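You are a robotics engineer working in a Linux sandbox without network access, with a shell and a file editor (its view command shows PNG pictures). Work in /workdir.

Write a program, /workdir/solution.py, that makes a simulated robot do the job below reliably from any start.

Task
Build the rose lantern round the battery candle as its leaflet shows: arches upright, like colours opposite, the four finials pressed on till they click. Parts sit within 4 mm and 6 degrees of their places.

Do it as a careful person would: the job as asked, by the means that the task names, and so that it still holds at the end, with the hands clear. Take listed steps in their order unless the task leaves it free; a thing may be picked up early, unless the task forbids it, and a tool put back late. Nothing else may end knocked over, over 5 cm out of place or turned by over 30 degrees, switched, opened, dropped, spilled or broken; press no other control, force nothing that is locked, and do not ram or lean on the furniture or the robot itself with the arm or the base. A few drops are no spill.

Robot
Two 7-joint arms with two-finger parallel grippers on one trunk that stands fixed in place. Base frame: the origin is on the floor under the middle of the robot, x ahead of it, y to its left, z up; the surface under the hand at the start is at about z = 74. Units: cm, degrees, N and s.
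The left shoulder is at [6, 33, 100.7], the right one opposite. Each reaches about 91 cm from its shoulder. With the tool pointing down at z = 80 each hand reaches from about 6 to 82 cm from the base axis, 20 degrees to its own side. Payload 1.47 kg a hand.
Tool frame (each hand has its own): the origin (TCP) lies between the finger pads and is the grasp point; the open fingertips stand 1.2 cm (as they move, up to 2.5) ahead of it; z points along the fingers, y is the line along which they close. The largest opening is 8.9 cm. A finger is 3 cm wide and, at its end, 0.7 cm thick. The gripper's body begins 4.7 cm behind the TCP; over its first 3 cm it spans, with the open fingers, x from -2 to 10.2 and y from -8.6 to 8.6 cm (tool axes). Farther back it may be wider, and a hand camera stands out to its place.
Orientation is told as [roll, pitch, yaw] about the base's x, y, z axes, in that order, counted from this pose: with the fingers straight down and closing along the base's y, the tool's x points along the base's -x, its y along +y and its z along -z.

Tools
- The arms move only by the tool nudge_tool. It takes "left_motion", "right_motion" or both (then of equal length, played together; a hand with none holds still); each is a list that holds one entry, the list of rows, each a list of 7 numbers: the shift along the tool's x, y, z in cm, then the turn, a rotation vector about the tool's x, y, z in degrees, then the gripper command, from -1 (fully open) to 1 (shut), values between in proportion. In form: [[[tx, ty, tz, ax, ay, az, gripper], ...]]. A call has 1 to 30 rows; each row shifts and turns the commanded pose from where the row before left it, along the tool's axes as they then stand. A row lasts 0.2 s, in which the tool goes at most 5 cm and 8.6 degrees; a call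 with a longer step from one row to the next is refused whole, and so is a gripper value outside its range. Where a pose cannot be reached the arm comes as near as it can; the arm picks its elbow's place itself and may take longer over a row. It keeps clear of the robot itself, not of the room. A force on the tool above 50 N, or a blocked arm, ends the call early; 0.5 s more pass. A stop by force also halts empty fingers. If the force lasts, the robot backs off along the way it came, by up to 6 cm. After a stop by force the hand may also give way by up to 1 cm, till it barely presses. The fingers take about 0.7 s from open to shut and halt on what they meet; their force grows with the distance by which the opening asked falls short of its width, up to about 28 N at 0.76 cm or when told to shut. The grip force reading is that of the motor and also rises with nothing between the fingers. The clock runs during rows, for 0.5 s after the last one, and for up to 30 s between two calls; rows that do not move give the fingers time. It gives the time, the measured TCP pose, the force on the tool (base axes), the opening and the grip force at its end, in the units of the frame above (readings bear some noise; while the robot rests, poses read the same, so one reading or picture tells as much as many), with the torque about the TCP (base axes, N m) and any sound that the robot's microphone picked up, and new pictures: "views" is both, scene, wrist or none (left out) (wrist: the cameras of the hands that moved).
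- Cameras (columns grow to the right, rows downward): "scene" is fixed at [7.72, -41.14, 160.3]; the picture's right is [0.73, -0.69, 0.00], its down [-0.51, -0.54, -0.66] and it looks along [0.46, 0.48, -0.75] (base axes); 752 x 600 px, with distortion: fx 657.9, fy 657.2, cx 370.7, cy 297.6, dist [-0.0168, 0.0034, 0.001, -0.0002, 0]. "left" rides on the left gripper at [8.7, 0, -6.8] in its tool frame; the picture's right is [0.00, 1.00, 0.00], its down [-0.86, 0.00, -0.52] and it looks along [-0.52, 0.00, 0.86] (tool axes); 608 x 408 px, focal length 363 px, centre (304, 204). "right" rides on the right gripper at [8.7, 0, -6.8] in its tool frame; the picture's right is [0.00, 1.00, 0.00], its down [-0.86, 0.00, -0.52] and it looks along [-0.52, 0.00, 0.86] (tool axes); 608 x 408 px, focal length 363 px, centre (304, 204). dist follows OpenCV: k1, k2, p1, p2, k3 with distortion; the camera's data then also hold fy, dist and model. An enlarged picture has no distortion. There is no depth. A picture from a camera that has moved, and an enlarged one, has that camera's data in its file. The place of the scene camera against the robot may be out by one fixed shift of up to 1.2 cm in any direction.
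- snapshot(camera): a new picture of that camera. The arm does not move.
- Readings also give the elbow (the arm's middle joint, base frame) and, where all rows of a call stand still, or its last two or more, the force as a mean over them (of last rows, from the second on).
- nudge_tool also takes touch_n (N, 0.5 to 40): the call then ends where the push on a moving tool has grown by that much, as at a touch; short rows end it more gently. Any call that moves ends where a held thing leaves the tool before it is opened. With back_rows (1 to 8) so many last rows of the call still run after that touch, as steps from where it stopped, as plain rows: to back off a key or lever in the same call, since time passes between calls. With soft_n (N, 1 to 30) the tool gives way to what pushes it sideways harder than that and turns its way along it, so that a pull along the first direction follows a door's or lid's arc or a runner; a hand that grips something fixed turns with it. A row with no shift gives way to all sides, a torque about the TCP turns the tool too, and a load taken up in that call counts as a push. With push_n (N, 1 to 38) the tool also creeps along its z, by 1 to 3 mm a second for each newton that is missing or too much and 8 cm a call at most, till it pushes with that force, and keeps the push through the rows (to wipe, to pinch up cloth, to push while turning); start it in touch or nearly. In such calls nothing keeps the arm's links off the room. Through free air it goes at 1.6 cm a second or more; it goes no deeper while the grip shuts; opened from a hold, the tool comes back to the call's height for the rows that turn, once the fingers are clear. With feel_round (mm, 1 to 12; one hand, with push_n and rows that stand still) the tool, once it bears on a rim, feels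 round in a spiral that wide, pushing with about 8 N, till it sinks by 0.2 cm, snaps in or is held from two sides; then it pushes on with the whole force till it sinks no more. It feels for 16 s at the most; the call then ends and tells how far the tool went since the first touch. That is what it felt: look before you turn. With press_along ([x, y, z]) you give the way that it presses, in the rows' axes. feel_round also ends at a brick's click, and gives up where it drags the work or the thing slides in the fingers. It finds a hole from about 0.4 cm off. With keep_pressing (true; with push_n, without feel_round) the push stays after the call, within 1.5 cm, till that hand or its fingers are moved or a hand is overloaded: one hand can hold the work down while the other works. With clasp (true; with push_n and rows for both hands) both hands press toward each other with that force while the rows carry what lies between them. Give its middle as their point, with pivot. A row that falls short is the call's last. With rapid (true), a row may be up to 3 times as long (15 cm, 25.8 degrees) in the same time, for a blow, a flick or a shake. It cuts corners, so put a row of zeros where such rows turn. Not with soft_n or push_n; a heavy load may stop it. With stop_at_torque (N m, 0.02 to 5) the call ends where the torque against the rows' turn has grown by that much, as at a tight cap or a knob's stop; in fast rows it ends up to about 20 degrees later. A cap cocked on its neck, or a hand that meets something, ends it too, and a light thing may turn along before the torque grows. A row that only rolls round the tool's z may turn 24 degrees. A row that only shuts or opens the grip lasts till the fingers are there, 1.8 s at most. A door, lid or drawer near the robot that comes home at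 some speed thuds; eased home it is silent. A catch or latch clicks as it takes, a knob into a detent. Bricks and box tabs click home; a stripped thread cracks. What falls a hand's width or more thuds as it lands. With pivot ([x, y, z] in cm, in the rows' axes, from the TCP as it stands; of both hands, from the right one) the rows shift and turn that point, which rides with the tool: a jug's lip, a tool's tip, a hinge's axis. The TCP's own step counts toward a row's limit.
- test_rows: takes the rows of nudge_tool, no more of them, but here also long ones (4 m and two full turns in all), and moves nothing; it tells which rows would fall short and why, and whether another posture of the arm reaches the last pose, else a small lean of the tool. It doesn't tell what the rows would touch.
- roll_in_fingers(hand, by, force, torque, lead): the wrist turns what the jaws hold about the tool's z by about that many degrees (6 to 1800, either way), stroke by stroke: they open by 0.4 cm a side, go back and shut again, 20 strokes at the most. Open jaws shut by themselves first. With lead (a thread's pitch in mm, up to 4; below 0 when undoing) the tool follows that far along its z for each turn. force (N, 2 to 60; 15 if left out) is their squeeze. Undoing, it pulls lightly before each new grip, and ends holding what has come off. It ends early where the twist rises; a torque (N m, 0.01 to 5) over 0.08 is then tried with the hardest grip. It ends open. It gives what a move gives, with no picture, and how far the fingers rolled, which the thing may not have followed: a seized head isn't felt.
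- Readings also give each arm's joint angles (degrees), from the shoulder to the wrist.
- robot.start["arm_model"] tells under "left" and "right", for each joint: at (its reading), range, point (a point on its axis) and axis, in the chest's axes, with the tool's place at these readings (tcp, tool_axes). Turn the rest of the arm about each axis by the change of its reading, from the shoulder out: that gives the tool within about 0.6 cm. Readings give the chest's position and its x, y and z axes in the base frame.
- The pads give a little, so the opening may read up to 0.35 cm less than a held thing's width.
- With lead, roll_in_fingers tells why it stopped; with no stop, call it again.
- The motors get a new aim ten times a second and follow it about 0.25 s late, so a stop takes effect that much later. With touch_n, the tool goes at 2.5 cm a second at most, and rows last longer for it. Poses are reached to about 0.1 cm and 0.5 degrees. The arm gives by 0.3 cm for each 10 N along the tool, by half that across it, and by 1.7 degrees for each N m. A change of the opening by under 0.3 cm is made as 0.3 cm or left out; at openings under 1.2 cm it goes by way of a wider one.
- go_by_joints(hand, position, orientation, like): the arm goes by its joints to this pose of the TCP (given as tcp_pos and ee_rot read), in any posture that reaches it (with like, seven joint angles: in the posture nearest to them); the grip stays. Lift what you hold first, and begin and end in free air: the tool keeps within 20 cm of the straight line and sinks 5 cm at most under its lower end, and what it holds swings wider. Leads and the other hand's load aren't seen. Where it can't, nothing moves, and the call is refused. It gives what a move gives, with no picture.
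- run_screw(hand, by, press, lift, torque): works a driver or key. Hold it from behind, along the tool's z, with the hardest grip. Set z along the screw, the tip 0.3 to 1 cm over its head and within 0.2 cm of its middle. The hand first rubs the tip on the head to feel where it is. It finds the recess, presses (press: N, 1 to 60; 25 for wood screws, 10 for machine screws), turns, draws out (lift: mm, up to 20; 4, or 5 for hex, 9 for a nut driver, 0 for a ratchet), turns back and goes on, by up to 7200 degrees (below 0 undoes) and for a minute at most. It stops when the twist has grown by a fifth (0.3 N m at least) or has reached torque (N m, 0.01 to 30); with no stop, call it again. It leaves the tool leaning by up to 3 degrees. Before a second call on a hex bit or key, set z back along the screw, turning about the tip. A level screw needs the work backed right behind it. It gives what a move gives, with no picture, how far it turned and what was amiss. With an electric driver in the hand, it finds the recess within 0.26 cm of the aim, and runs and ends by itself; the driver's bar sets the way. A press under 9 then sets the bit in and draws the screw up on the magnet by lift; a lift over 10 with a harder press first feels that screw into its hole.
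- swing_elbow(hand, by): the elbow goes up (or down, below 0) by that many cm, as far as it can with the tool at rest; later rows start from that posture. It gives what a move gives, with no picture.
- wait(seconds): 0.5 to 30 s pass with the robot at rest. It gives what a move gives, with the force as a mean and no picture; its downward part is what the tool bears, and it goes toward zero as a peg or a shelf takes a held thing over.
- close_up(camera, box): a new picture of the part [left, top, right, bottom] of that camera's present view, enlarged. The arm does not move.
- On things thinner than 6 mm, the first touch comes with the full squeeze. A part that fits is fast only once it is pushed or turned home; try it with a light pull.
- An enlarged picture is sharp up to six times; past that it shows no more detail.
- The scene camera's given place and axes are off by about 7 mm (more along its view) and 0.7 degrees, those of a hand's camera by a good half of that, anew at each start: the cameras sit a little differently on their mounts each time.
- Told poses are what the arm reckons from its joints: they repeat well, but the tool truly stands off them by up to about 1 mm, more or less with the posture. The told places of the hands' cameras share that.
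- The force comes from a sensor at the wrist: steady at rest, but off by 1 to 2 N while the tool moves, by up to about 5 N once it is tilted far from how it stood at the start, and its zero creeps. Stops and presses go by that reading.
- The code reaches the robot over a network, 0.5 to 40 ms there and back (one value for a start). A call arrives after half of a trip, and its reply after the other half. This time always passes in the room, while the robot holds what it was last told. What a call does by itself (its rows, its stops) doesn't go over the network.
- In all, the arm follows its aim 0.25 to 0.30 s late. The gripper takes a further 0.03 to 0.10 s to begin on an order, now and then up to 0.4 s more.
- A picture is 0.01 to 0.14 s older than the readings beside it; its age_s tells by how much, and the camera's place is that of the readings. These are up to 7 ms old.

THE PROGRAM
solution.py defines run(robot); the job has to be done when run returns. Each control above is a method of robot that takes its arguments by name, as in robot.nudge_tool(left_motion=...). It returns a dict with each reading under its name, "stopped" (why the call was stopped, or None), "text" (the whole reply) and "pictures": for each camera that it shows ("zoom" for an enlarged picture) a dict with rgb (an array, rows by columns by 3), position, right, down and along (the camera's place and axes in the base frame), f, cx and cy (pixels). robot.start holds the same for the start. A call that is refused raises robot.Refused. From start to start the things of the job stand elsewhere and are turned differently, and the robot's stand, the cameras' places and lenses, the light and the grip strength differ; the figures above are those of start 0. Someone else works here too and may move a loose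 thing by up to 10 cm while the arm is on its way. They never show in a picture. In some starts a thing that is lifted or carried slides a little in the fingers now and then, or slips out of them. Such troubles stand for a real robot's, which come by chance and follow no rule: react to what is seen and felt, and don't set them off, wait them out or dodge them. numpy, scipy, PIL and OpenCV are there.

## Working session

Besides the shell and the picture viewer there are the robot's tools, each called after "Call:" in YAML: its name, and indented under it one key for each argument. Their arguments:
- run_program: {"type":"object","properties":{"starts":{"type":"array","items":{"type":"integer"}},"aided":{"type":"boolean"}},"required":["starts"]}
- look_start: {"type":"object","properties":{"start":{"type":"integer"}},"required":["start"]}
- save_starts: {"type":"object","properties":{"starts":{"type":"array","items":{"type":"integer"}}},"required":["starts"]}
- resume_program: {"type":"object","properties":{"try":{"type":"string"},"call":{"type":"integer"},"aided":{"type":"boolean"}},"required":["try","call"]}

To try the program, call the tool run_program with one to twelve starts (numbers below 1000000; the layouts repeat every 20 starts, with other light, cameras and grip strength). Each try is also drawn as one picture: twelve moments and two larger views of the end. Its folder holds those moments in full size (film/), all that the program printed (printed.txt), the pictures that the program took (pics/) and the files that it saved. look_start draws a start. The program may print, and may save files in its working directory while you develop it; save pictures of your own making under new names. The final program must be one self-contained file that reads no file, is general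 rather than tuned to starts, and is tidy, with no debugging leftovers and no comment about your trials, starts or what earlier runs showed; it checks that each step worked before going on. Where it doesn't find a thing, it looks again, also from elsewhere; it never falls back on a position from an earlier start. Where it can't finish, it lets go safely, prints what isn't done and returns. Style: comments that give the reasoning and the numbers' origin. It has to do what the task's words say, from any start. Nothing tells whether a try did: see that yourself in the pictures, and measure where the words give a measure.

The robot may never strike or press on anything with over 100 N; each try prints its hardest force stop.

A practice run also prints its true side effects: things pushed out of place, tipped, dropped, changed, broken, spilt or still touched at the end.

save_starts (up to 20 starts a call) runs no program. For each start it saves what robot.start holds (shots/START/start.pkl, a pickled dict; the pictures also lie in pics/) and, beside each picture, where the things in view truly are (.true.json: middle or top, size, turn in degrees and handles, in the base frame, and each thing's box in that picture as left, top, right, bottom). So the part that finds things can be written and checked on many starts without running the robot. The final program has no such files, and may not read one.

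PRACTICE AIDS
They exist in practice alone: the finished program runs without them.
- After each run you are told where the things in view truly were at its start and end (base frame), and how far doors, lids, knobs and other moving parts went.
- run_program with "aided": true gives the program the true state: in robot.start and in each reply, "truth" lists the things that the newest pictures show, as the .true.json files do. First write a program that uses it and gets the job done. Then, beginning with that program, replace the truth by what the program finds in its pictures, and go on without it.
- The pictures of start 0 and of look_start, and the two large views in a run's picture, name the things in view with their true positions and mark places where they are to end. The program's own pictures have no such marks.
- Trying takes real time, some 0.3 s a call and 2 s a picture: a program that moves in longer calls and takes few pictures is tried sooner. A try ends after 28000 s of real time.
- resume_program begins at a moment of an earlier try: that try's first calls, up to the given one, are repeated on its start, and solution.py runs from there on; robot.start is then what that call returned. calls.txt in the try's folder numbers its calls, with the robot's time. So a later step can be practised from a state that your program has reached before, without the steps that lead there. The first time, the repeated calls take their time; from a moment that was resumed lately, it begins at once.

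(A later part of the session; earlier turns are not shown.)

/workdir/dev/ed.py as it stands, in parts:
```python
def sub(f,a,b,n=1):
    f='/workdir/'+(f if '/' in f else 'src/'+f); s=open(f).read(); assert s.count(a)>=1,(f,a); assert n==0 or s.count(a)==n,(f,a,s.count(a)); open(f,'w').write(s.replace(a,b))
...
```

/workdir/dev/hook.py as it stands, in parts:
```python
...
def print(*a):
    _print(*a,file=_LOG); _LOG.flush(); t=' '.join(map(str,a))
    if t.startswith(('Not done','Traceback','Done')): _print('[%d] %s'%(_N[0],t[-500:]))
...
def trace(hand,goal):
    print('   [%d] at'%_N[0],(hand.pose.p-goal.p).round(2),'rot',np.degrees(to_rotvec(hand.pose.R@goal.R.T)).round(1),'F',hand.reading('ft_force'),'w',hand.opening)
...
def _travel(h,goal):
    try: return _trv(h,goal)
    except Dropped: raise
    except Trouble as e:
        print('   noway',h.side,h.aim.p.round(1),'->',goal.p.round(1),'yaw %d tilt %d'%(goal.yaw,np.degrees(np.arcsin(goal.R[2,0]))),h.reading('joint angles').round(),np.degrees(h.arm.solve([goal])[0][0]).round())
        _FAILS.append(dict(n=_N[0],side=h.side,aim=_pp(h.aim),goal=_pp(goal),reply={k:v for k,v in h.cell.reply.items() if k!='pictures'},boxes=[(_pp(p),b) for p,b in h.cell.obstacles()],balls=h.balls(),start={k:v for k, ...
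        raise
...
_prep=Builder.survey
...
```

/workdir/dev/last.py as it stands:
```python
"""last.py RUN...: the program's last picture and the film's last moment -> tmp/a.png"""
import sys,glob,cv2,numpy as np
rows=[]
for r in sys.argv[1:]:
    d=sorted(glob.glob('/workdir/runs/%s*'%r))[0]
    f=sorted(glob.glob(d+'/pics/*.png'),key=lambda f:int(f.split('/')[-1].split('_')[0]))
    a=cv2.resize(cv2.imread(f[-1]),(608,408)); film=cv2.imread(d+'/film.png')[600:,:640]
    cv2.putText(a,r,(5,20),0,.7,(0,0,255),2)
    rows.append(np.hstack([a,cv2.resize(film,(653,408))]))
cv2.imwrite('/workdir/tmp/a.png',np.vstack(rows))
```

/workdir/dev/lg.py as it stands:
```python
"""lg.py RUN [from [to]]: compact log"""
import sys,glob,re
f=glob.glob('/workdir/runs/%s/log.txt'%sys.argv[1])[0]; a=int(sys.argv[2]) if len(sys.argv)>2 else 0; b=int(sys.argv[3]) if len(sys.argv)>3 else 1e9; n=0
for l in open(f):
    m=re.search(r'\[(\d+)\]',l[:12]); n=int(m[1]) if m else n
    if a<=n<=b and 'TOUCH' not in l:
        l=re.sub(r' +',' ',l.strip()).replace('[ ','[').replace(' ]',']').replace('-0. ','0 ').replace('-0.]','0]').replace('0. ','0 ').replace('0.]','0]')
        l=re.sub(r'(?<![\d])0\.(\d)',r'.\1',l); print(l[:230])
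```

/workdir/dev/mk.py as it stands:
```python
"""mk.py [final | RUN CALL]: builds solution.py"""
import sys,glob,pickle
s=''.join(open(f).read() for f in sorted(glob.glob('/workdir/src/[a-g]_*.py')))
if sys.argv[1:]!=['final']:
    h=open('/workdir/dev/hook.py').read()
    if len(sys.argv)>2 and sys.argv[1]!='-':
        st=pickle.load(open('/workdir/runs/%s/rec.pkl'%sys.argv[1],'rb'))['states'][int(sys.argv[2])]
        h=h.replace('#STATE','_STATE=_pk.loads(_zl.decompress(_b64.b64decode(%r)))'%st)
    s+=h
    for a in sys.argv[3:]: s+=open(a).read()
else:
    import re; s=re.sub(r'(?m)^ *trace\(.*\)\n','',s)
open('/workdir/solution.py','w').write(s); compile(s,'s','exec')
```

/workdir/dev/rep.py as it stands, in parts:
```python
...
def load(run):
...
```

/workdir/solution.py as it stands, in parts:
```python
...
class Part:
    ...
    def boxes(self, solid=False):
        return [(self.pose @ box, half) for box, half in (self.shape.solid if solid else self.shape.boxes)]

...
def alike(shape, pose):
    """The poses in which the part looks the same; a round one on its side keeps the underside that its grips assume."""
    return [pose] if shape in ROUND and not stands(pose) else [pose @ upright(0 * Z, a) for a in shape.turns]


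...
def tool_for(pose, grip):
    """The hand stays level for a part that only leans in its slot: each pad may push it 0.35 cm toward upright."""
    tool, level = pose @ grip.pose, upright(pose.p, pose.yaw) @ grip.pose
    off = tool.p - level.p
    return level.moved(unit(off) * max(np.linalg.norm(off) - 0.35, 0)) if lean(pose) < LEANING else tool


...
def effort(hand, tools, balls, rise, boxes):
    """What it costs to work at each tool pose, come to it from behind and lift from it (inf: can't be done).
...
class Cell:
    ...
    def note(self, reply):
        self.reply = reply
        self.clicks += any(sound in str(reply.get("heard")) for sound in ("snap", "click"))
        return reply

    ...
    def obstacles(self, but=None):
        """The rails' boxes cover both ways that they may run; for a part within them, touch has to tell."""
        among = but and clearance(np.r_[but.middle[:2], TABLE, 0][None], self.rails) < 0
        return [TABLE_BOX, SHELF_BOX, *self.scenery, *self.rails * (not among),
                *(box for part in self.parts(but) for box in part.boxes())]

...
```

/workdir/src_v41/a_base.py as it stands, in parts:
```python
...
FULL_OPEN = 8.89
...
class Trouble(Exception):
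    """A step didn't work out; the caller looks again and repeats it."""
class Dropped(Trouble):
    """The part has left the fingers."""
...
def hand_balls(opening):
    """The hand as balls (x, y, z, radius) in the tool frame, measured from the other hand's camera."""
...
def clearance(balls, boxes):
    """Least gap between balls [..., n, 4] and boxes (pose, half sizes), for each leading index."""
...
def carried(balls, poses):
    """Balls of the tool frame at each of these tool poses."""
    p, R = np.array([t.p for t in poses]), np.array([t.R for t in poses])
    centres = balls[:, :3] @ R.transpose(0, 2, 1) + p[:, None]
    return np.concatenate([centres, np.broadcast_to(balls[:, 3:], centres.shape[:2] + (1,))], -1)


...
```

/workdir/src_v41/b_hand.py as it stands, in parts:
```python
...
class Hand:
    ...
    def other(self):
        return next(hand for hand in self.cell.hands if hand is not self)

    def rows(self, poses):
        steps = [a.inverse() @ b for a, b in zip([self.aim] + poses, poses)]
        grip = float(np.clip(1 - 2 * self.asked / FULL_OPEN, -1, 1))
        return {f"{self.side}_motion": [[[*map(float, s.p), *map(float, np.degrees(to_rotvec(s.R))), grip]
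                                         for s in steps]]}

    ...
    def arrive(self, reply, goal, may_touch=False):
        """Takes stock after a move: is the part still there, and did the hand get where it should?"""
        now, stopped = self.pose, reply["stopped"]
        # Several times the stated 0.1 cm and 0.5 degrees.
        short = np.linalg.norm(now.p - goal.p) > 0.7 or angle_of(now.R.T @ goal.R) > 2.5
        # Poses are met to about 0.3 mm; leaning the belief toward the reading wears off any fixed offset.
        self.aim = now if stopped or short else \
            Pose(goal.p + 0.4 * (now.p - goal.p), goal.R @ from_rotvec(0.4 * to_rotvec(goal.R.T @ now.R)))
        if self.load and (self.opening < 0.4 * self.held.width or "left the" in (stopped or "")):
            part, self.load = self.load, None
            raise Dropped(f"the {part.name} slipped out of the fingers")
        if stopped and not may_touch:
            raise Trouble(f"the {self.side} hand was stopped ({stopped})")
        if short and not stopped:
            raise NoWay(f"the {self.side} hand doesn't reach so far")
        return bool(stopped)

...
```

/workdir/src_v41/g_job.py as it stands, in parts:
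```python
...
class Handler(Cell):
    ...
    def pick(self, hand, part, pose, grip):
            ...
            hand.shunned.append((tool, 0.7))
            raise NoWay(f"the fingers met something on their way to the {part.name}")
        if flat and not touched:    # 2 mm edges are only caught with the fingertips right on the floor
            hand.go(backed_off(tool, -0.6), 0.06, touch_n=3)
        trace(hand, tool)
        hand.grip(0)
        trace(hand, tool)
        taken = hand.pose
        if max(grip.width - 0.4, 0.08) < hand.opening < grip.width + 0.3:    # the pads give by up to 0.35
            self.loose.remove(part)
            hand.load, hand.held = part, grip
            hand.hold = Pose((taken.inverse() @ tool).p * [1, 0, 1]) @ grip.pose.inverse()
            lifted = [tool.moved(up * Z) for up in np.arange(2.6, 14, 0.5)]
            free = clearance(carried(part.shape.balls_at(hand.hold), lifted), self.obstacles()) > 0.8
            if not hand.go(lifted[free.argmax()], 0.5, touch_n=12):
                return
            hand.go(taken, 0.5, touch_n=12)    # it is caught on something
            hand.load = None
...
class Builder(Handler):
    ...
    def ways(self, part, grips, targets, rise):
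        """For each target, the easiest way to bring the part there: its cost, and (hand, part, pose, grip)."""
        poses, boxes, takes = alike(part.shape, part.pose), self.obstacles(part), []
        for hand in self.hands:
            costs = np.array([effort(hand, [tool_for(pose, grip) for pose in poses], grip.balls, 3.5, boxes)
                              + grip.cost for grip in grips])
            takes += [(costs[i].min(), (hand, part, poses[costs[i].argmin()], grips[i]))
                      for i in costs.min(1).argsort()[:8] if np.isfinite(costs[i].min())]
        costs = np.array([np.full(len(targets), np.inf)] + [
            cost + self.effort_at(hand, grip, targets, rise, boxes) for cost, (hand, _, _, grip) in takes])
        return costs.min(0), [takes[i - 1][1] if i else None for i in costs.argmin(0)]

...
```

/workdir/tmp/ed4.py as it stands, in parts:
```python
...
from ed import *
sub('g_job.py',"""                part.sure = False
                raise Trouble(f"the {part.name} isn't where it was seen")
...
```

```bash
cd /workdir; python - <<'E'
import glob,re,collections,numpy as np
W=collections.defaultdict(list)
for f in glob.glob('runs/0[234]*/log.txt'):
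    L=open(f).read().split('\n')
    for i,l in enumerate(L):
        m=re.match(r'\s+pick \w+ (\w+).* ([SRC])(\d+)$',l)
        if m:
            ats=[x for x in L[i+1:i+12] if '] at ' in x]
            if len(ats)>1: W[m.group(1),m.group(2)].append((float(ats[1].split()[-1]),f.split('/')[1]))
for k,v in sorted(W.items()):
    a=np.array([x for x,_ in v]); print(k,len(a),np.percentile(a,[0,1,5,50,95,99,100]).round(2), sorted(v)[-2:])
E
sed -n 1,232p src/a_base.py
```

```text
('candle', 'C') 1 [3.84 3.84 3.84 3.84 3.84 3.84 3.84] [(3.84, '030_start1')]
('candle', 'S') 91 [3.67 3.67 3.67 3.69 3.73 3.76 3.97] [(3.74, '037_start106'), (3.97, '030_start3')]
('crown', 'S') 78 [2.66 2.66 2.66 2.69 2.72 2.73 2.73] [(2.73, '034_start50'), (2.73, '040_start203')]
('finial', 'C') 210 [0.   1.63 1.63 1.66 2.48 2.52 2.53] [(2.52, '038_start104'), (2.53, '037_start115')]
('finial', 'R') 258 [0.   0.93 1.63 1.65 1.68 1.72 1.73] [(1.73, '035_start69'), (1.73, '040_start210')]
('finial', 'S') 263 [1.63 1.63 1.63 1.65 1.68 1.69 1.69] [(1.69, '041_start230'), (1.69, '041_start230')]
('green', 'C') 9 [8.02 8.02 8.02 8.04 8.06 8.07 8.07] [(8.04, '038_start137'), (8.07, '032_start0')]
('green', 'R') 15 [8.02 8.02 8.02 8.03 8.04 8.05 8.05] [(8.04, '038_start137'), (8.05, '032_start9')]
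('green', 'S') 129 [0.18 0.18 0.19 0.2  0.22 0.22 0.22] [(0.22, '041_start230'), (0.22, '041_start230')]
('post', 'C') 2 [1.6  1.6  1.6  1.6  1.61 1.61 1.61] [(1.6, '032_start1'), (1.61, '032_start9')]
('post', 'R') 14 [1.6  1.6  1.6  1.6  1.63 1.64 1.64] [(1.63, '031_start9'), (1.64, '031_start7')]
('post', 'S') 307 [1.58 1.58 1.58 1.6  1.61 1.61 1.64] [(1.61, '038_start132'), (1.64, '034_start3')]
('red', 'C') 7 [8.04 8.04 8.04 8.04 8.04 8.04 8.04] [(8.04, '032_start10'), (8.04, '034_start44')]
('red', 'R') 14 [8.04 8.04 8.04 8.04 8.04 8.04 8.04] [(8.04, '034_start44'), (8.04, '040_start203')]
('red', 'S') 149 [0.18 0.18 0.19 0.2  0.78 1.   1.07] [(1.07, '032_start1'), (1.07, '032_start1')]
"""Builds the rose lantern: candle, posts, red panels, green panels, crown, finials (the leaflet's order).

Every part is found by its colour, measured by fitting its edges in the hand cameras' pictures, lined up with
its place while both are in one picture, set in by touch, and checked. Units: cm, degrees, N.
"""
import contextlib
import functools
import heapq
import itertools

import cv2
import numpy as np
from scipy import ndimage
from scipy.spatial.transform import Rotation

X, Y, Z = np.eye(3)
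SIGNS = np.array(list(itertools.product((-1, 1), repeat=3)))    # a box's corners

# The robot, from its description.
TABLE = 74.0
FULL_OPEN = 8.89
CAMERA_AT = np.array([8.7, 0.0, -6.8])
CAMERA_AXES = np.array([[0, 1, 0], [-0.855, 0, -0.518], [-0.518, 0, 0.855]]).T    # right, down, along
FOCAL, HALF_PICTURE = 362.6, np.array([304.0, 204.0])

# The kit, measured in enlarged pictures.
PLINTH_HIGH, SOCKET_DEEP, RECESS_DEEP = 2.4, 1.6, 0.5
CORNERS = np.array([[4.5, 4.5, 0], [-4.5, 4.5, 0], [-4.5, -4.5, 0], [4.5, -4.5, 0]])
POST_WIDE, POST_FOOT, POST_SHOULDER, POST_LONG = 1.6, 1.6, 11.6, 13.4
PANEL_WIDE, PANEL_HIGH, PANEL_THICK = 8.0, 9.9, 0.2
CROWN_THICK, CROWN_BAR = 0.8, 2.7
CANDLE_WIDE, CANDLE_BODY, CANDLE_HIGH = 3.8, 2.0, 3.8
FINIAL_WIDE, FINIAL_LONG = 1.7, 2.5
RACK_FLOOR, RACK_TOP, TRAY_FLOOR, RAIL_TOP = 0.6, 2.0, 0.4, 1.2    # over the table
TABLE_COLOUR = np.array([135, 150, 150])    # all other colours were measured with the table brought to this

LEANING = 6        # a panel leans by up to 4 degrees in its slot; what leans by more than this is propped up
TOUCHABLE = 0.6    # as obstacles, table and rack count so much lower: fingertips have to work right down to them


class Trouble(Exception):
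    """A step didn't work out; the caller looks again and repeats it."""


class Dropped(Trouble):
    """The part has left the fingers."""


class NoWay(Trouble):
    """An arm can't get to a pose. Nothing was disturbed, so another pose can be tried at once."""


# ---------------------------------------------------------------- geometry

def unit(v):
    return v / np.maximum(np.linalg.norm(v, axis=-1, keepdims=True), 1e-9)


def turn(axis, degrees):
    return Rotation.from_rotvec(np.radians(degrees) * np.asarray(axis, float)).as_matrix()


def from_rotvec(radians):
    return Rotation.from_rotvec(radians).as_matrix()


def to_rotvec(R):
    return Rotation.from_matrix(R).as_rotvec()


def angle_of(R):
    return np.degrees(np.linalg.norm(to_rotvec(R), axis=-1))


def heading(v):
    return np.degrees(np.arctan2(v[..., 1], v[..., 0]))


def wrap(degrees, period=360.0):
    return (degrees + period / 2) % period - period / 2


def flat_distance(a, b):
    return np.linalg.norm((np.asarray(a) - b)[..., :2], axis=-1)


class Pose:
    """A place p and axes R (as columns)."""

    def __init__(self, p, R=np.eye(3)):
        self.p, self.R = np.array(p, float), R

    def __matmul__(self, other):
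        return Pose(self.at(other.p), self.R @ other.R)

    def at(self, points):
        return np.asarray(points, float) @ self.R.T + self.p

    def inverse(self):
        return Pose(-self.p @ self.R, self.R.T)

    def moved(self, shift):
        return Pose(self.p + shift, self.R)

    def at_height(self, z):
        return Pose([self.p[0], self.p[1], z], self.R)

    @property
    def yaw(self):
        return heading(self.R[:, 1]) - 90


DOWN = np.diag([-1.0, 1.0, -1.0])    # the tool's axes at roll = pitch = yaw = 0


def tool_axes(yaw, tilt=0.0):
    """Fingers down; a positive tilt raises the camera's side. At yaw 180 the camera is on the far side."""
    return turn(Z, yaw) @ turn(Y, tilt) @ DOWN


def upright(p, yaw=0.0):
    return Pose(p, turn(Z, yaw))


def finger_tip(opening):
    """How far the tips stand ahead of the TCP: they swing on 4.2 cm links, from 1.2 (open) to 2.5."""
    return np.sqrt(4.2 ** 2 - (opening / 2 - 1.39) ** 2) - 1.67


def hand_balls(opening):
    """The hand as balls (x, y, z, radius) in the tool frame, measured from the other hand's camera."""
    tip, half = finger_tip(opening), opening / 2
    balls = [(0, 0, -6.9, 2.2), (0, 0, -14, 3.9), (0, 0, -17, 4.2), (0, 0, -21, 4.5), (0, 0, -25, 4.5),
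             (9.4, 0, -8, 1.9), (7, 0, -10, 0.8), (5, 0, -11.3, 0.8)]
    for s in (-1, 1):
        balls += [(x, s * (half + 0.35), tip - back, 0.35)
                  for x in (-1.2, -0.4, 0.4, 1.2) for back in (0.4, 1.4, 2.5, 3.6)]
        balls += [(0, s * (half + 0.7), tip - back, 0.65) for back in (1.5, 2.5, 3.5)]
        balls += [(x, s * (half + 0.7), tip - 4.7, 1.0) for x in (-0.5, 0.5)]
        balls += [(0, s * (half + 2.2), tip - 6, 0.9), (0, s * (0.9 * half + 3.9), tip - 6.9, 0.9),
                  (0, s * 2.7, -6.9, 2.2), (0, s * 2, -10, 2.9),
                  (-4.7, s * 0.8, -9.4, 1.2), (-4.7, s * 0.8, -11.4, 1.2)]
    return np.array(balls)


def hand_boxes(opening, with_camera):
    """The hand as boxes (pose, half sizes) in the tool frame, for what it hides."""
    tip, half = finger_tip(opening), opening / 2
    boxes = [((0, 0, -17.4), (4.3, 5, 12.6))] + [((8.5, 0, -9), (3, 2.5, 3))] * with_camera
    for s in (-1, 1):
        boxes += [((0, s * (half + 0.47), tip - 2.55), (1.68, 0.47, 2.65)),
                  ((0, s * (half + 0.9), tip - 3.6), (1.0, 0.7, 2.6)),
                  ((0, s * (half + 2.4), tip - 6.4), (1.5, 2.8, 1.9))]
    return [(Pose(middle), np.array(size)) for middle, size in boxes]


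def clearance(balls, boxes):
    """Least gap between balls [..., n, 4] and boxes (pose, half sizes), for each leading index."""
    gap = np.full(balls.shape[:-1], 50.0)
    for pose, half in boxes:
        out = np.abs((balls[..., :3] - pose.p) @ pose.R) - half
        gap = np.minimum(gap, np.linalg.norm(np.maximum(out, 0), axis=-1) + np.minimum(out.max(-1), 0))
    return (gap - balls[..., 3]).min(-1)


def carried(balls, poses):
    """Balls of the tool frame at each of these tool poses."""
    p, R = np.array([t.p for t in poses]), np.array([t.R for t in poses])
    centres = balls[:, :3] @ R.transpose(0, 2, 1) + p[:, None]
    return np.concatenate([centres, np.broadcast_to(balls[:, 3:], centres.shape[:2] + (1,))], -1)


class Linkage:
    """One arm's kinematics, for many postures at once (angles in radians)."""

    def __init__(self, start, side):
        model, chest = start["arm_model"][side], Pose(start["chest position"], np.array(start["chest axes"]).T)
        self.rest, self.limits = np.radians(model["at"]), np.radians(np.add(model["range"], [5, -5]))
        self.limits[3, 0] = np.radians(32)    # the arm is at its longest with the elbow at 24 degrees
        self.points, self.axes = chest.at(model["point"]), unit(np.array(model["axis"]) @ chest.R.T)
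        self.tool = chest @ Pose(model["tcp"], np.array(model["tool_axes"]).T)
        self.shoulder = self.points[0]
        self.sense = np.sign(self.axes[0, 2])    # the left arm's upright joints count the other way round

    def forward(self, q):
        R, shift, points, axes = np.tile(np.eye(3), (len(q), 1, 1)), np.zeros((len(q), 3)), [], []
        for point, axis, change in zip(self.points, self.axes, (q - self.rest).T[..., None, None]):
            points.append(R @ point + shift)
            axes.append(R @ axis)
            K = np.cross(np.eye(3), axis)
            R = R @ (np.eye(3) + np.sin(change) * K + (1 - np.cos(change)) * (K @ K))
            shift = points[-1] - R @ point
        return R @ self.tool.p + shift, R @ self.tool.R, np.stack(points, 1), np.stack(axes, 1)

    def solve(self, poses):
        """Elbow-up postures for these tool poses, and how much each strains the arm (inf: out of reach)."""
        p, R = np.array([t.p for t in poses]), np.array([t.R for t in poses])
        bearing = heading(p - 15 * R[:, :, 2] - self.shoulder)
        q = np.tile([0.0, 15, 0, 95, 0, 70, 0], (len(p), 1))
        q[:, 0] = self.sense * bearing
        q[:, 6] = -self.sense * wrap(heading(R[:, :, 1]) + 90 - bearing)
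        q = np.radians(q)
        # Damped least squares, 30 cm weighing as much as a radian. The spare freedom keeps elbow and forearm untwisted.
        for step in range(24):
            at, axes_now, points, axes = self.forward(q)
            miss = np.hstack([(p - at) / 30, to_rotvec(R @ axes_now.transpose(0, 2, 1))])
            Jt = np.concatenate([np.cross(axes, at[:, None] - points) / 30, axes], 2)
            wish = -q * [0, 0, 0.3, 0, 0.15, 0, 0] * (step < 18)    # the last steps only close in on the pose
            rest = miss[..., None] - Jt.transpose(0, 2, 1) @ wish[..., None]
            change = wish + (Jt @ np.linalg.solve(Jt.transpose(0, 2, 1) @ Jt + 1e-3 * np.eye(6), rest))[..., 0]
            change *= 0.4 / np.maximum(np.abs(change).max(1, keepdims=True), 0.4)
            q = np.clip(q + change, *self.limits.T)
        a = np.degrees(q)
        # A stretched or folded elbow, a straight or far twisted wrist: there the arm follows rows badly.
        strain = (np.maximum(55 - a[:, 3], 0) / 20) ** 2 + (np.maximum(a[:, 3] - 145, 0) / 10) ** 2 \
            + (np.maximum(22 - a[:, 5], 0) / 15) ** 2 + (np.maximum(np.abs(a[:, 6]) - 135, 0) / 20) ** 2 \
            + (np.maximum(np.abs(a[:, 2]) - 20, 0) / 30) ** 2
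        return q, np.where(np.linalg.norm(miss, axis=1) < 0.004, strain, np.inf)

    def balls(self, q):
        """Upper arm and forearm as balls of the links' radius."""
        points = self.forward(q)[2]
        chain = [points[:, a] + (points[:, b] - points[:, a]) * u
                 for a, b, n in ((1, 3, 4), (3, 4, 6), (4, 6, 2)) for u in np.arange(1, n + 1) / n]
        return np.concatenate([np.stack(chain, 1), np.full((len(q), len(chain), 1), 5.5)], -1)


def between(a, b, step):
    """Poses on the straight way from a (left out) to b, at most step cm and 6 degrees apart."""
    swing = to_rotvec(a.R.T @ b.R)
    n = int(max(np.linalg.norm(b.p - a.p) / step, np.degrees(np.linalg.norm(swing)) / 6)) + 1
    return [Pose(a.p + (b.p - a.p) * u, a.R @ from_rotvec(swing * u)) for u in np.arange(1, n + 1) / n]
```

```bash
cd /workdir; cat dev/ed.py; python - <<'E'
import sys; sys.path.insert(0,'dev')
from ed import sub
import inspect; print(inspect.getsource(sub))
E
grep -n "Dropped" src/*.py
```

```text
def sub(f,a,b,n=1):
    f='/workdir/'+(f if '/' in f else 'src/'+f); s=open(f).read(); assert s.count(a)>=1,(f,a); assert n==0 or s.count(a)==n,(f,a,s.count(a)); open(f,'w').write(s.replace(a,b))
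def between(f,a,b,new):
    """replaces from the start of a up to (not including) b"""
    f='/workdir/'+(f if '/' in f else 'src/'+f); s=open(f).read(); assert s.count(a)==1,(a,s.count(a)); i=s.index(a); j=s.index(b,i+1) if b else len(s); open(f,'w').write(s[:i]+new+s[j:])
def sub(f,a,b,n=1):
    f='/workdir/'+(f if '/' in f else 'src/'+f); s=open(f).read(); assert s.count(a)>=1,(f,a); assert n==0 or s.count(a)==n,(f,a,s.count(a)); open(f,'w').write(s.replace(a,b))

src/a_base.py:45:class Dropped(Trouble):
src/b_hand.py:70:            raise Dropped(f"the {part.name} slipped out of the fingers")
```

```bash
cd /workdir; python - <<'E'
import sys; sys.path.insert(0,'dev')
from ed import sub
sub('a_base.py','''class Dropped(Trouble):
    """The part has left the fingers."""


''','')
sub('a_base.py','''FULL_OPEN = 8.89
''','''FULL_OPEN, EMPTY = 8.89, 0.08    # openings; the second is under half of the thinnest part
''')
sub('b_hand.py','''        if self.load and (self.opening < 0.4 * self.held.width or "left the" in (stopped or "")):
            part, self.load = self.load, None
            raise Dropped(f"the {part.name} slipped out of the fingers")
''','''        if self.load and (self.opening < EMPTY or "left the" in (stopped or "")):
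            # The fingers get their 0.7 s to shut. Unless they meet, the hand must not be parked and opened as empty.
            name = self.load.name
            self.cell.note(self.robot.nudge_tool(**self.rows([self.aim] * 4)))
            trace(self, now)
            if self.opening < EMPTY:
                self.load = None
            raise Trouble(f"the {name} {'shifted in' if self.load else 'slipped out of'} the fingers")
''')
sub('g_job.py','''        if max(grip.width - 0.4, 0.08) < hand.opening < grip.width + 0.3:    # the pads give by up to 0.35
''','''        # The pads give by up to 0.35; a panel and a half is already a sign of two.
        if max(grip.width - 0.4, EMPTY) < hand.opening < min(grip.width + 0.3, 1.5 * grip.width):
''')
sub('g_job.py','''        poses, boxes, takes = alike(part.shape, part.pose), self.obstacles(part), []
        for hand in self.hands:
            costs = np.array([effort(hand, [tool_for(pose, grip) for pose in poses], grip.balls, 3.5, boxes)
                              + grip.cost for grip in grips])
''','''        poses, boxes, takes = alike(part.shape, part.pose), self.obstacles(part), []
        tools = [[tool_for(pose, grip) for pose in poses] for grip in grips]
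        # A neighbour that the closing pads would meet gets pinched along with the part.
        others = [box for other in self.loose if other is not part for box in other.boxes()]
        pinching = [clearance(carried(hand_balls(grip.width), at), others) < 0.05 for grip, at in zip(grips, tools)]
        for hand in self.hands:
            costs = np.where(pinching, np.inf, [effort(hand, at, grip.balls, 3.5, boxes) + grip.cost
                                                for grip, at in zip(grips, tools)])
''')
sub('dev/hook.py',"    except Dropped: raise\n    except Trouble as e:","    except NoWay as e:")
E
python dev/mk.py; grep -n "Dropped" solution.py; python dev/last.py 042_start307
```

```text
(no output)
```

View /workdir/tmp/a.png

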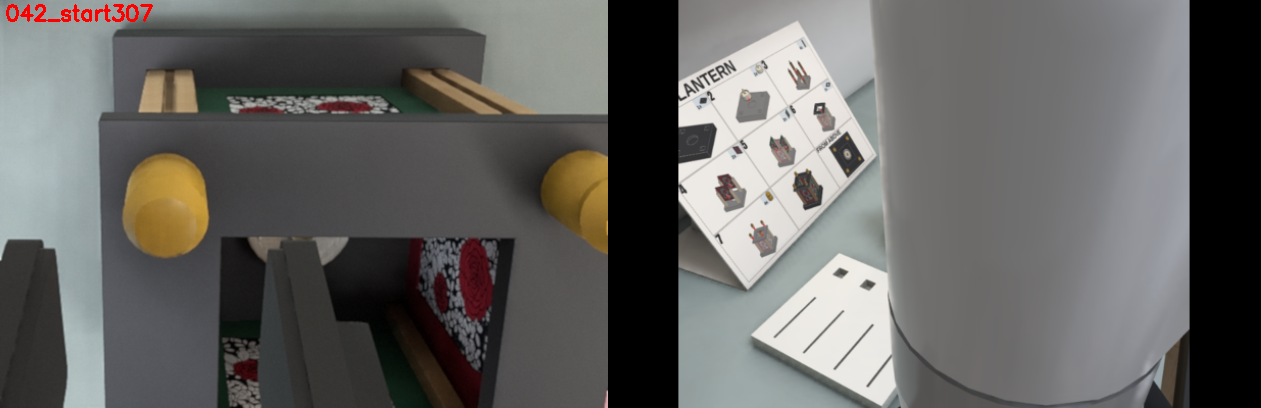

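```bash
cd /workdir; python - <<'E'
import cv2,glob,json,numpy as np
fs=sorted((f for f in glob.glob('runs/042_start307/pics/*.png') if '/000_' not in f),key=lambda f:int(f.split('/')[-1].split('_')[0]))
ims=[cv2.resize(cv2.imread(f),(456,306),interpolation=cv2.INTER_AREA) for f in fs[-6:]]
for f in fs[-6:]:
    j=json.load(open(f[:-4]+'.json')); print(f,j.get('position'),j.get('along'))
film=cv2.imread('runs/042_start307/film.png')[600:]
film=cv2.resize(film,(1368,int(film.shape[0]*1368/film.shape[1])))
cv2.imwrite('tmp/a.png',np.vstack([np.hstack(ims[:3]),np.hstack(ims[3:]),film]))
E
```

```text
runs/042_start307/pics/622_zoom.png [32.77, -2.94, 89.5] [0.4166, 0.2406, -0.8767]
runs/042_start307/pics/639_zoom.png [39.32, 23.19, 90.96] [-0.1355, -0.2438, -0.9603]
runs/042_start307/pics/642_zoom.png [40.18, 25.14, 89.98] [-0.1323, -0.2276, -0.9647]
runs/042_start307/pics/648_zoom.png [58.71, 13.3, 103.25] [-0.1519, -0.2147, -0.9648]
runs/042_start307/pics/650_zoom.png [58.72, 13.27, 101.23] [-0.1512, -0.2167, -0.9645]
runs/042_start307/pics/661_zoom.png [58.1, 12.35, 103.08] [-0.1536, -0.2171, -0.964]
```

View /workdir/tmp/a.png

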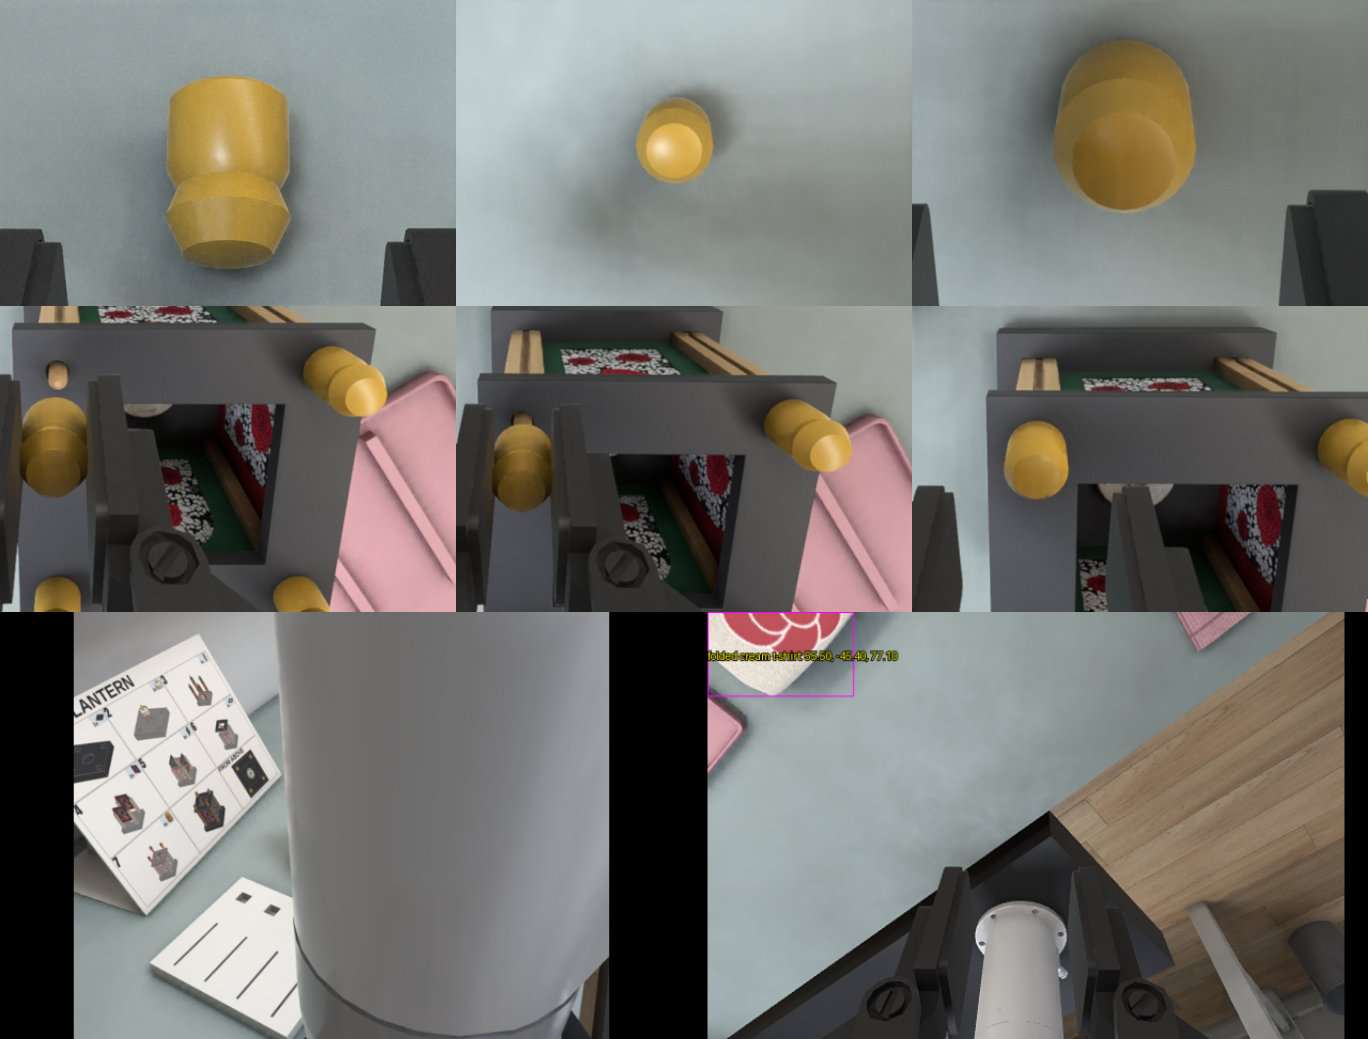

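Call:
run_program:
  starts: [309,218]

```text
start 309: the program ran to its end; ended at 1114 s after 572 calls; force stops 0; side effects: none; picture: runs/045_start309/film.png
truly, at the start (base frame, cm): lantern plinth middle [70.1, -14.0, 75.2], turned 78.0 degrees; grooved post middle [60.0, 2.0, 81.3], turned -90.0 degrees; red window panel middle [60.2, 12.0, 79.5], turned -90.0 degrees; grooved post middle [65.0, 2.0, 81.3], turned -90.0 degrees; green window panel middle [65.2, 12.0, 79.5], turned -90.0 degrees; grooved post middle [70.0, 2.0, 81.3], turned -90.0 degrees; red window panel middle [70.2, 12.0, 79.5], turned -90.0 degrees; grooved post middle [75.0, 2.0, 81.3], turned -90.0 degrees; green window panel middle [75.2, 12.0, 79.5], turned -90.0 degrees; lantern crown middle [72.0, -31.8, 75.6], turned -90.0 degrees; battery candle middle [78.3, -44.6, 76.3], turned -146.0 degrees; finial middle [63.4, -26.1, 75.2], turned -125.0 degrees; finial middle [73.0, -42.8, 75.2], turned 15.0 degrees; finial middle [65.6, -45.0, 75.2], turned 46.0 degrees; finial middle [64.5, -41.6, 75.2], turned 26.0 degrees; panel rack middle [67.5, 8.0, 75.0], turned -90.0 degrees
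truly, at the end (base frame, cm): lantern plinth middle [70.1, -14.0, 75.2], turned 79.0 degrees; grooved post middle [73.6, -19.3, 81.5], turned -102.0 degrees; red window panel middle [65.6, -13.1, 81.3], turned -101.0 degrees; grooved post middle [64.7, -17.5, 81.5], turned -102.0 degrees; green window panel middle [69.3, -18.5, 81.3], turned 169.0 degrees; grooved post middle [75.4, -10.5, 81.5], turned -102.0 degrees; red window panel middle [74.5, -14.9, 81.3], turned -101.0 degrees; grooved post middle [66.5, -8.7, 81.5], turned -101.0 degrees; green window panel middle [71.0, -9.6, 81.3], turned -11.0 degrees; lantern crown middle [70.1, -14.0, 86.8], turned -101.0 degrees; battery candle middle [70.1, -14.0, 77.8], turned -157.0 degrees; finial middle [66.5, -8.7, 88.5], turned 35.0 degrees; finial middle [75.4, -10.4, 88.5], turned -90.0 degrees; finial middle [64.7, -17.6, 88.5], turned -87.0 degrees; finial middle [73.6, -19.3, 88.5], turned -87.0 degrees
[572] Done: the lantern is built.

start 218: the program ran to its end; ended at 1434 s after 708 calls; force stops 0; side effects: none; picture: runs/045_start218/film.png
truly, at the start (base frame, cm): lantern plinth middle [60.2, 7.4, 75.2], turned -19.0 degrees; grooved post middle [50.0, 22.0, 81.3], turned -90.0 degrees; red window panel middle [50.2, 32.0, 79.5], turned -90.0 degrees; grooved post middle [55.0, 22.0, 81.3], turned -90.0 degrees; green window panel middle [55.2, 32.0, 79.5], turned -90.0 degrees; grooved post middle [60.0, 22.0, 81.3], turned -90.0 degrees; red window panel middle [60.2, 32.0, 79.5], turned -90.0 degrees; grooved post middle [65.0, 22.0, 81.3], turned -90.0 degrees; green window panel middle [65.2, 32.0, 79.5], turned -90.0 degrees; lantern crown middle [62.0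, -11.8, 75.6], turned -90.0 degrees; battery candle middle [48.2, -23.2, 76.3], turned -115.0 degrees; finial middle [41.6, -14.6, 74.8], turned 74.0 degrees; finial middle [53.6, -16.1, 75.2], turned 163.0 degrees; finial middle [56.5, -25.1, 75.2], turned -100.0 degrees; finial middle [67.5, -24.7, 75.2], turned 149.0 degrees; panel rack middle [57.5, 28.0, 75.0], turned -90.0 degrees
truly, at the end (base frame, cm): lantern plinth middle [60.3, 7.3, 75.2], turned -19.0 degrees; grooved post middle [66.0, 10.1, 81.5], turned -109.0 degrees; red window panel middle [64.5, 5.8, 81.3], turned -109.0 degrees; grooved post middle [54.5, 4.6, 81.5], turned -109.0 degrees; green window panel middle [61.8, 11.6, 81.3], turned -19.0 degrees; grooved post middle [57.5, 13.1, 81.5], turned -109.0 degrees; red window panel middle [56.1, 8.9, 81.3], turned -109.0 degrees; grooved post middle [63.0, 1.6, 81.5], turned -109.0 degrees; green window panel middle [58.8, 3.1, 81.3], turned 160.0 degrees; lantern crown middle [60.3, 7.4, 86.8], turned -109.0 degrees; battery candle middle [60.3, 7.4, 77.8], turned -75.0 degrees; finial middle [54.5, 4.6, 88.5], turned -65.0 degrees; finial middle [66.0, 10.1, 88.5], turned 115.0 degrees; finial middle [57.5, 13.1, 88.5], turned -3.0 degrees; finial middle [63.0, 1.6, 88.5], turned 115.0 degrees; folded cream t-shirt middle [55.5, -40.4, 77.1], turned -89.0 degrees
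[708] Done: the lantern is built.
```

```bash
cd /workdir; python dev/lg.py 045_start309 195 300 | cut -c1-260; grep -A2 "left the" runs/045_start218/log.txt | cut -c1-200; grep -c "'snap'" runs/045_*/log.txt
```

```text
[195] fit plinth 90/95/87/94/93/92 [-.05 -.03 -.05] [0 -.1 -.1] | red panel 67 [.19 -.02 -.01] [0 0 .2]
[195] fit plinth 90/95/87/93/93/92 [-.05 -.04 -.04] [0 -.1 -.1] | red panel 81 [-.09 -.03 .31] [0 0 .2]
[195] fit plinth 90/95/87/93/93/92 [-.04 -.04 -.05] [0 -.1 -.1] | red panel 81 [.41 -.03 -.3] [0 0 .1]
[195] fit plinth 89/94/83/93/93/92 [-.05 -.07 -.05] [0 -.1 -.1] | red panel 54 [.19 -.06 -.01] [-.1 -.1 .5]
[198] fit plinth 89/95/89/91/92/90 [.02 0 -.03] [0 -.1 0] | red panel 85 [.04 -.04 -.04] [0 0 .3]
[203] at [.08 .04 .1] rot [.1 .1 .1] F [-1. .1 1.1] w .2
[206] fit plinth 86/93/89/78/94/85 [-.01 .02 0] [.1 -.1 0] | red panel 92 [0 .01 .02] [-.1 0 .4]
mounted red panel [-.01 .02 0] lean .1
== [206] t=407.6 add green panel
pick right green(65.1,12.1,79.5|-269) tool yaw -89 tilt 17 S2
[212] fit green panel 91 [-.06 -.01 0] [-2.5 0 -.2]
[213] at [-.07 .01 -.01] rot [-.1 .1 .1] F [-.4 -.2 0] w 1.79
[214] at [-.02 .08 -.01] rot [-.1 -.2 0] F [1.9 .6 1.2] w .2
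[222] fit plinth 92/83/91/88/94/89/71 [-.04 .06 .02] [0 .1 .1] | green panel 90 [-.18 -.04 -.13] [-.1 -.1 0]
[225] fit plinth 90/82/92/88/94/89/72 [.03 -.01 .01] [0 .1 0] | green panel 90 [0 -.02 -.01] [0 .1 0]
[230] at [.07 .01 .09] rot [.1 .1 -.1] F [0 -.2 .6] w .2
[233] fit plinth 90/88/82/85/92/80/87 [.03 .02 .04] [0 .1 .1] | green panel 86 [0 0 0] [0 0 .1]
mounted green panel [-.01 .03 -.04] lean .1
== [233] t=465.4 add green panel
pick left green(75.2,12.1,79.6|-269) tool yaw -269 tilt 29 S5
[239] fit green panel 95 [-.06 .01 .01] [3.1 0 .2]
[240] at [0 -.07 -.03] rot [.1 0 -.1] F [-.2 .2 -.2] w 1.79
[241] at [0 -.08 -.01] rot [.1 .1 -.1] F [-.6 .2 .1] w .2
[248] fit plinth 86/84/93/86/80/83/67/89 [.02 -.08 .1] [.1 0 0] | green panel 91 [0 .02 -.09] [.1 -.1 0]
[251] fit plinth 88/85/96/84/80/76/75/80 [0 -.02 .1] [.1 .1 0] | green panel 88 [-.03 .02 .03] [.2 .1 .2]
[256] at [-.1 .03 -.01] rot [.1 .1 -.1] F [.1 1. .7] w .2
[259] fit plinth 84/81/86/91/89/72/85/82 [.04 .02 .11] [0 -.1 .5] | green panel 92 [0 .01 .02] [-.1 0 .1]
mounted green panel [-.05 .04 0] lean .1
== [259] t=519.3 add crown
pick right crown(71.9,-31.8,75.6|0) tool yaw -179 tilt 0 S1
[266] fit crown 97 [.07 -.06 0] [0 .1 0]
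[267] at [-.03 -.02 -.06] rot [0 .1 -.2] F [0 0 .2] w 4.29
[268] at [-.03 -.03 -.05] rot [0 0 -.2] F [-.1 -.1 .3] w 2.69
[274] fit plinth 72/93/87/93/88/78/75/44/55 [-.06 .1 .01] [-.1 0 -.1] | crown 97 [.03 -.03 -.04] [-.2 -.1 -.1]
[277] fit plinth 72/94/70/95/71/83/69/67/52 [.04 .01 .02] [0 .1 -.1] | crown 98 [0 -.01 .04] [0 .1 .1]
[280] at [.06 0 -.01] rot [.3 -.1 0] F [-.7 0 .8] w 2.69
[283] fit plinth 87/90/94/90/65/80/82/0/37 [0 0 .04] [0 .1 .1] | crown 91 [.03 -.02 -.03] [.1 .1 -.2]
mounted crown [.03 -.02 -.05] lean .2
== [283] t=568.2 add finial
[288] fit finial 65 [-.06 .01 0] [0 0 3.7]
[295] stray finial finial?(63.1,-25.9,75.2|L89 h-125) 47+55 54+42 54+51 49+59 58+51 50+49 42+33 44+31 54+54 35+21 27+21 44+48 50+49 29+18 43+11 24+4 71+60 72+61 25+11 38+19 45+49 51+57 34+35 45+43 45+53 48+58 49+56
[295] examined finial(63.1,-25.9,75.2|L89 h-125)
pick right finial(63.1,-25.9,75.2|L89 h-125) tool yaw -125 tilt 59 R0
[300] fit finial 70 [.15 .02 -.01] [0 0 .1]
   [269] go_by_joints stopped (left hand): the held thing left the tool; the commanded pose is now the measured one {'heard': 'thud'}
   [270] at [0.13 0.7  0.09] rot [ 0.2 -0.2  0.4] F [-0.5  0.3  0. ] w 0.0
   [270] trouble in travel: the green panel slipped out of the fingers
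--
   [320] go_by_joints stopped (left hand): the held thing left the tool; the commanded pose is now the measured one {'heard': 'thud'}
   [321] at [0.   0.05 0.04] rot [-0.1 -0.   0. ] F [-0.7 -0.1 -0.2] w 0.0
   [321] trouble in travel: the green panel slipped out of the fingers
--
   [383] go_by_joints stopped (left hand): the held thing left the tool; the commanded pose is now the measured one {'heard': 'thud'}
   [384] at [-0.03  0.07  0.01] rot [-0.  -0.1 -0.1] F [-0.4  0.1 -0.5] w 0.0
   [384] trouble in travel: the green panel slipped out of the fingers
runs/045_start218/log.txt:4
runs/045_start309/log.txt:4
```

```bash
cd /workdir; grep "== " runs/045_start309/log.txt | head -9; cat > dev/p309.py <<'E'

_r0=_restore
def _restore(s):
    _r0(s)
    for h in s.hands: h.aim=h.pose; h.asked=FULL_OPEN if h.opening>8 else max(h.opening,0)
    _prep(s,1)
E
python - <<'E'
import pickle
print(sorted(pickle.load(open('/workdir/runs/045_start309/rec.pkl','rb'))['states']))
E
sed -n '/^_run=run/,$p' dev/hook.py
```

```text
== [55] t=105.5 add candle
== [73] t=140.6 add post
== [92] t=177.3 add post
== [115] t=221.3 add post
== [135] t=259.3 add post
== [155] t=299.5 add red panel
== [180] t=353.2 add red panel
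== [206] t=407.6 add green panel
== [233] t=465.4 add green panel
[55, 73, 92, 115, 135, 155, 180, 206, 233, 259, 283, 340, 407, 473, 524]
_run=run
def run(robot):
    np.set_printoptions(suppress=True,linewidth=200)
    t0=_time.process_time()
    try: _run(_Rec(robot))
    except Exception: print(_tb.format_exc())
    finally:
        print('cpu %.0f s'%(_time.process_time()-t0))
        with open('rec.pkl','wb') as f: _pk.dump(dict(fits=_FITS,states=_STATES,fails=_FAILS,strays=_STRAYS),f)
```

```bash
cd /workdir; python dev/mk.py 045_start309 180 dev/p309.py
```

```text
(no output)
```

Call:
resume_program:
  try: "042_start309"
  call: 207

```text
start 309: the program ran to its end; ended at 1388 s after 478 calls; force stops 0; side effects: none; picture: runs/046_start309/film.png
truly, at the start (base frame, cm): lantern plinth middle [70.1, -14.0, 75.2], turned 78.0 degrees; grooved post middle [60.0, 2.0, 81.3], turned -90.0 degrees; red window panel middle [60.2, 12.0, 79.5], turned -90.0 degrees; grooved post middle [65.0, 2.0, 81.3], turned -90.0 degrees; green window panel middle [65.2, 12.0, 79.5], turned -90.0 degrees; grooved post middle [70.0, 2.0, 81.3], turned -90.0 degrees; red window panel middle [70.2, 12.0, 79.5], turned -90.0 degrees; grooved post middle [75.0, 2.0, 81.3], turned -90.0 degrees; green window panel middle [75.2, 12.0, 79.5], turned -90.0 degrees; lantern crown middle [72.0, -31.8, 75.6], turned -90.0 degrees; battery candle middle [78.3, -44.6, 76.3], turned -146.0 degrees; finial middle [63.4, -26.1, 75.2], turned -125.0 degrees; finial middle [73.0, -42.8, 75.2], turned 15.0 degrees; finial middle [65.6, -45.0, 75.2], turned 46.0 degrees; finial middle [64.5, -41.6, 75.2], turned 26.0 degrees; panel rack middle [67.5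, 8.0, 75.0], turned -90.0 degrees
truly, at the end (base frame, cm): lantern plinth middle [70.0, -14.0, 75.2], turned 78.0 degrees; grooved post middle [73.5, -19.3, 81.5], turned -102.0 degrees; red window panel middle [65.6, -13.0, 81.3], turned -102.0 degrees; grooved post middle [64.7, -17.4, 81.5], turned -102.0 degrees; green window panel middle [69.1, -18.4, 81.3], turned 168.0 degrees; grooved post middle [75.3, -10.5, 81.5], turned -102.0 degrees; red window panel middle [74.4, -14.9, 81.3], turned -102.0 degrees; grooved post middle [66.5, -8.6, 81.5], turned -101.0 degrees; green window panel middle [71.0, -9.6, 81.3], turned -12.0 degrees; lantern crown middle [70.1, -14.0, 86.8], turned -101.0 degrees; battery candle middle [70.0, -14.0, 77.8], turned -128.0 degrees; finial middle [66.5, -8.6, 88.5], turned 37.0 degrees; finial middle [75.3, -10.5, 88.5], turned -37.0 degrees; finial middle [73.5, -19.3, 88.5], turned -87.0 degrees; finial middle [64.7, -17.4, 88.5], turned -90.0 degrees
[658] Done: the lantern is built.
```

```bash
cd /workdir; python dev/lg.py 046_start309 0 345 | grep -v "\] fit" | cut -c1-260;  grep -c "'snap'" runs/046_*/log.txt
```

```text
[198] stray red panel red?(64.7,6.1,80.8|L10 h1) 89+43 60+18 25+-45 82+30
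[198] found plinth(70.0,-14.0,75.2|78) green(75.2,12.1,79.5|-269) green(65.3,12.0,79.5|-269) crown(71.9,-31.8,75.6|0) finial?(64.3,-41.5,75.7|0) finial?(65.4,-44.9,75.7|0) finial?(72.9,-42.8,75.7|0) finial?(63.0,-26.1,75.7|0) red?
== [198] t=428.9 add candle
[198] trouble in add: no candle is to be seen
Looking again: no candle is to be seen.
[216] stray red panel red?(64.7,6.0,81.0|L10 h0) 91+42 73+5 20+-34 83+30
[216] found plinth(69.9,-14.0,75.2|78) green(75.2,12.0,79.6|-269) green(65.3,12.0,79.5|-269) crown(71.9,-31.8,75.6|0) finial?(64.3,-41.4,75.7|0) finial?(65.5,-44.9,75.7|0) finial?(72.8,-42.7,75.7|0) finial?(62.9,-26.2,75.7|0) red?
== [216] t=480.1 add red panel
[224] stray red panel red?(64.8,6.1,81.0|L10 h1) 97+49 0+0 0+0 92+37
[224] examined red(64.8,6.1,81.0|L10 h1)
pick right red(64.8,6.1,81.0|L10 h1) tool yaw 0 tilt -64 C0
[229] at [-.08 .01 -.02] rot [.1 .3 0] F [-.6 -.1 0] w 8.89
[230] at [-.1 -.01 .04] rot [0 .3 .1] F [-.5 -.1 .1] w 8.03
[236] at [.03 .02 .32] rot [-.3 -.1 0] F [-.5 0 .3] w 8.03
[245] stray red panel red?(42.7,13.5,74.1|L90 h-59) 94+78 0+0 0+0 85+61
[245] examined red(42.7,13.5,74.1|L90 h-59)
pick right red(42.7,13.5,74.1|L90 h-59) tool yaw -59 tilt 60 R0
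[250] at [-.05 -.05 .06] rot [-.1 -.1 0] F [-.3 -.2 .6] w 8.89
[251] at [.05 -.04 .24] rot [0 .1 .1] F [-.9 -.4 3.8] w 8.03
[266] at [.08 0 -.74] rot [.1 .1 .1] F [-.6 .1 -.3] w 8.03
mounted red panel [-.02 .03 -.01] lean .3
== [269] t=627.4 add green panel
pick right green(65.3,12.0,79.5|-269) tool yaw -89 tilt 17 S2
[275] at [0 .01 -.02] rot [0 0 0] F [0 -.1 0] w 1.76
[276] at [-.08 .01 -.1] rot [0 .3 0] F [-2. .2 0] w .2
[291] at [-.09 .03 .05] rot [-.1 0 0] F [-.5 -.1 .5] w .2
mounted green panel [.02 .04 0] lean .1
== [294] t=680.2 add green panel
pick left green(75.2,12.0,79.6|-269) tool yaw -269 tilt 29 S5
[301] at [.02 .01 -.02] rot [.1 .1 -.2] F [-.5 .1 -.5] w 1.76
[302] at [.02 .01 -.03] rot [.1 .1 -.2] F [-.6 0 -.5] w .2
[317] at [-.1 -.05 .02] rot [0 -.1 -.2] F [-.1 .9 .8] w .2
mounted green panel [.03 .03 -.03] lean .3
== [320] t=735.2 add crown
pick right crown(71.9,-31.8,75.6|0) tool yaw -179 tilt 0 S1
[328] at [.03 -.03 -.02] rot [-.1 0 -.1] F [-.2 .1 0] w 4.29
[329] at [-.01 -.04 -.1] rot [0 .1 -.1] F [-.5 0 -.2] w 2.69
[341] at [.02 -.03 .01] rot [-.1 0 0] F [-.4 .2 .3] w 2.69
mounted crown [-.09 .02 -.01] lean .2
== [344] t=780.6 add finial
4
```

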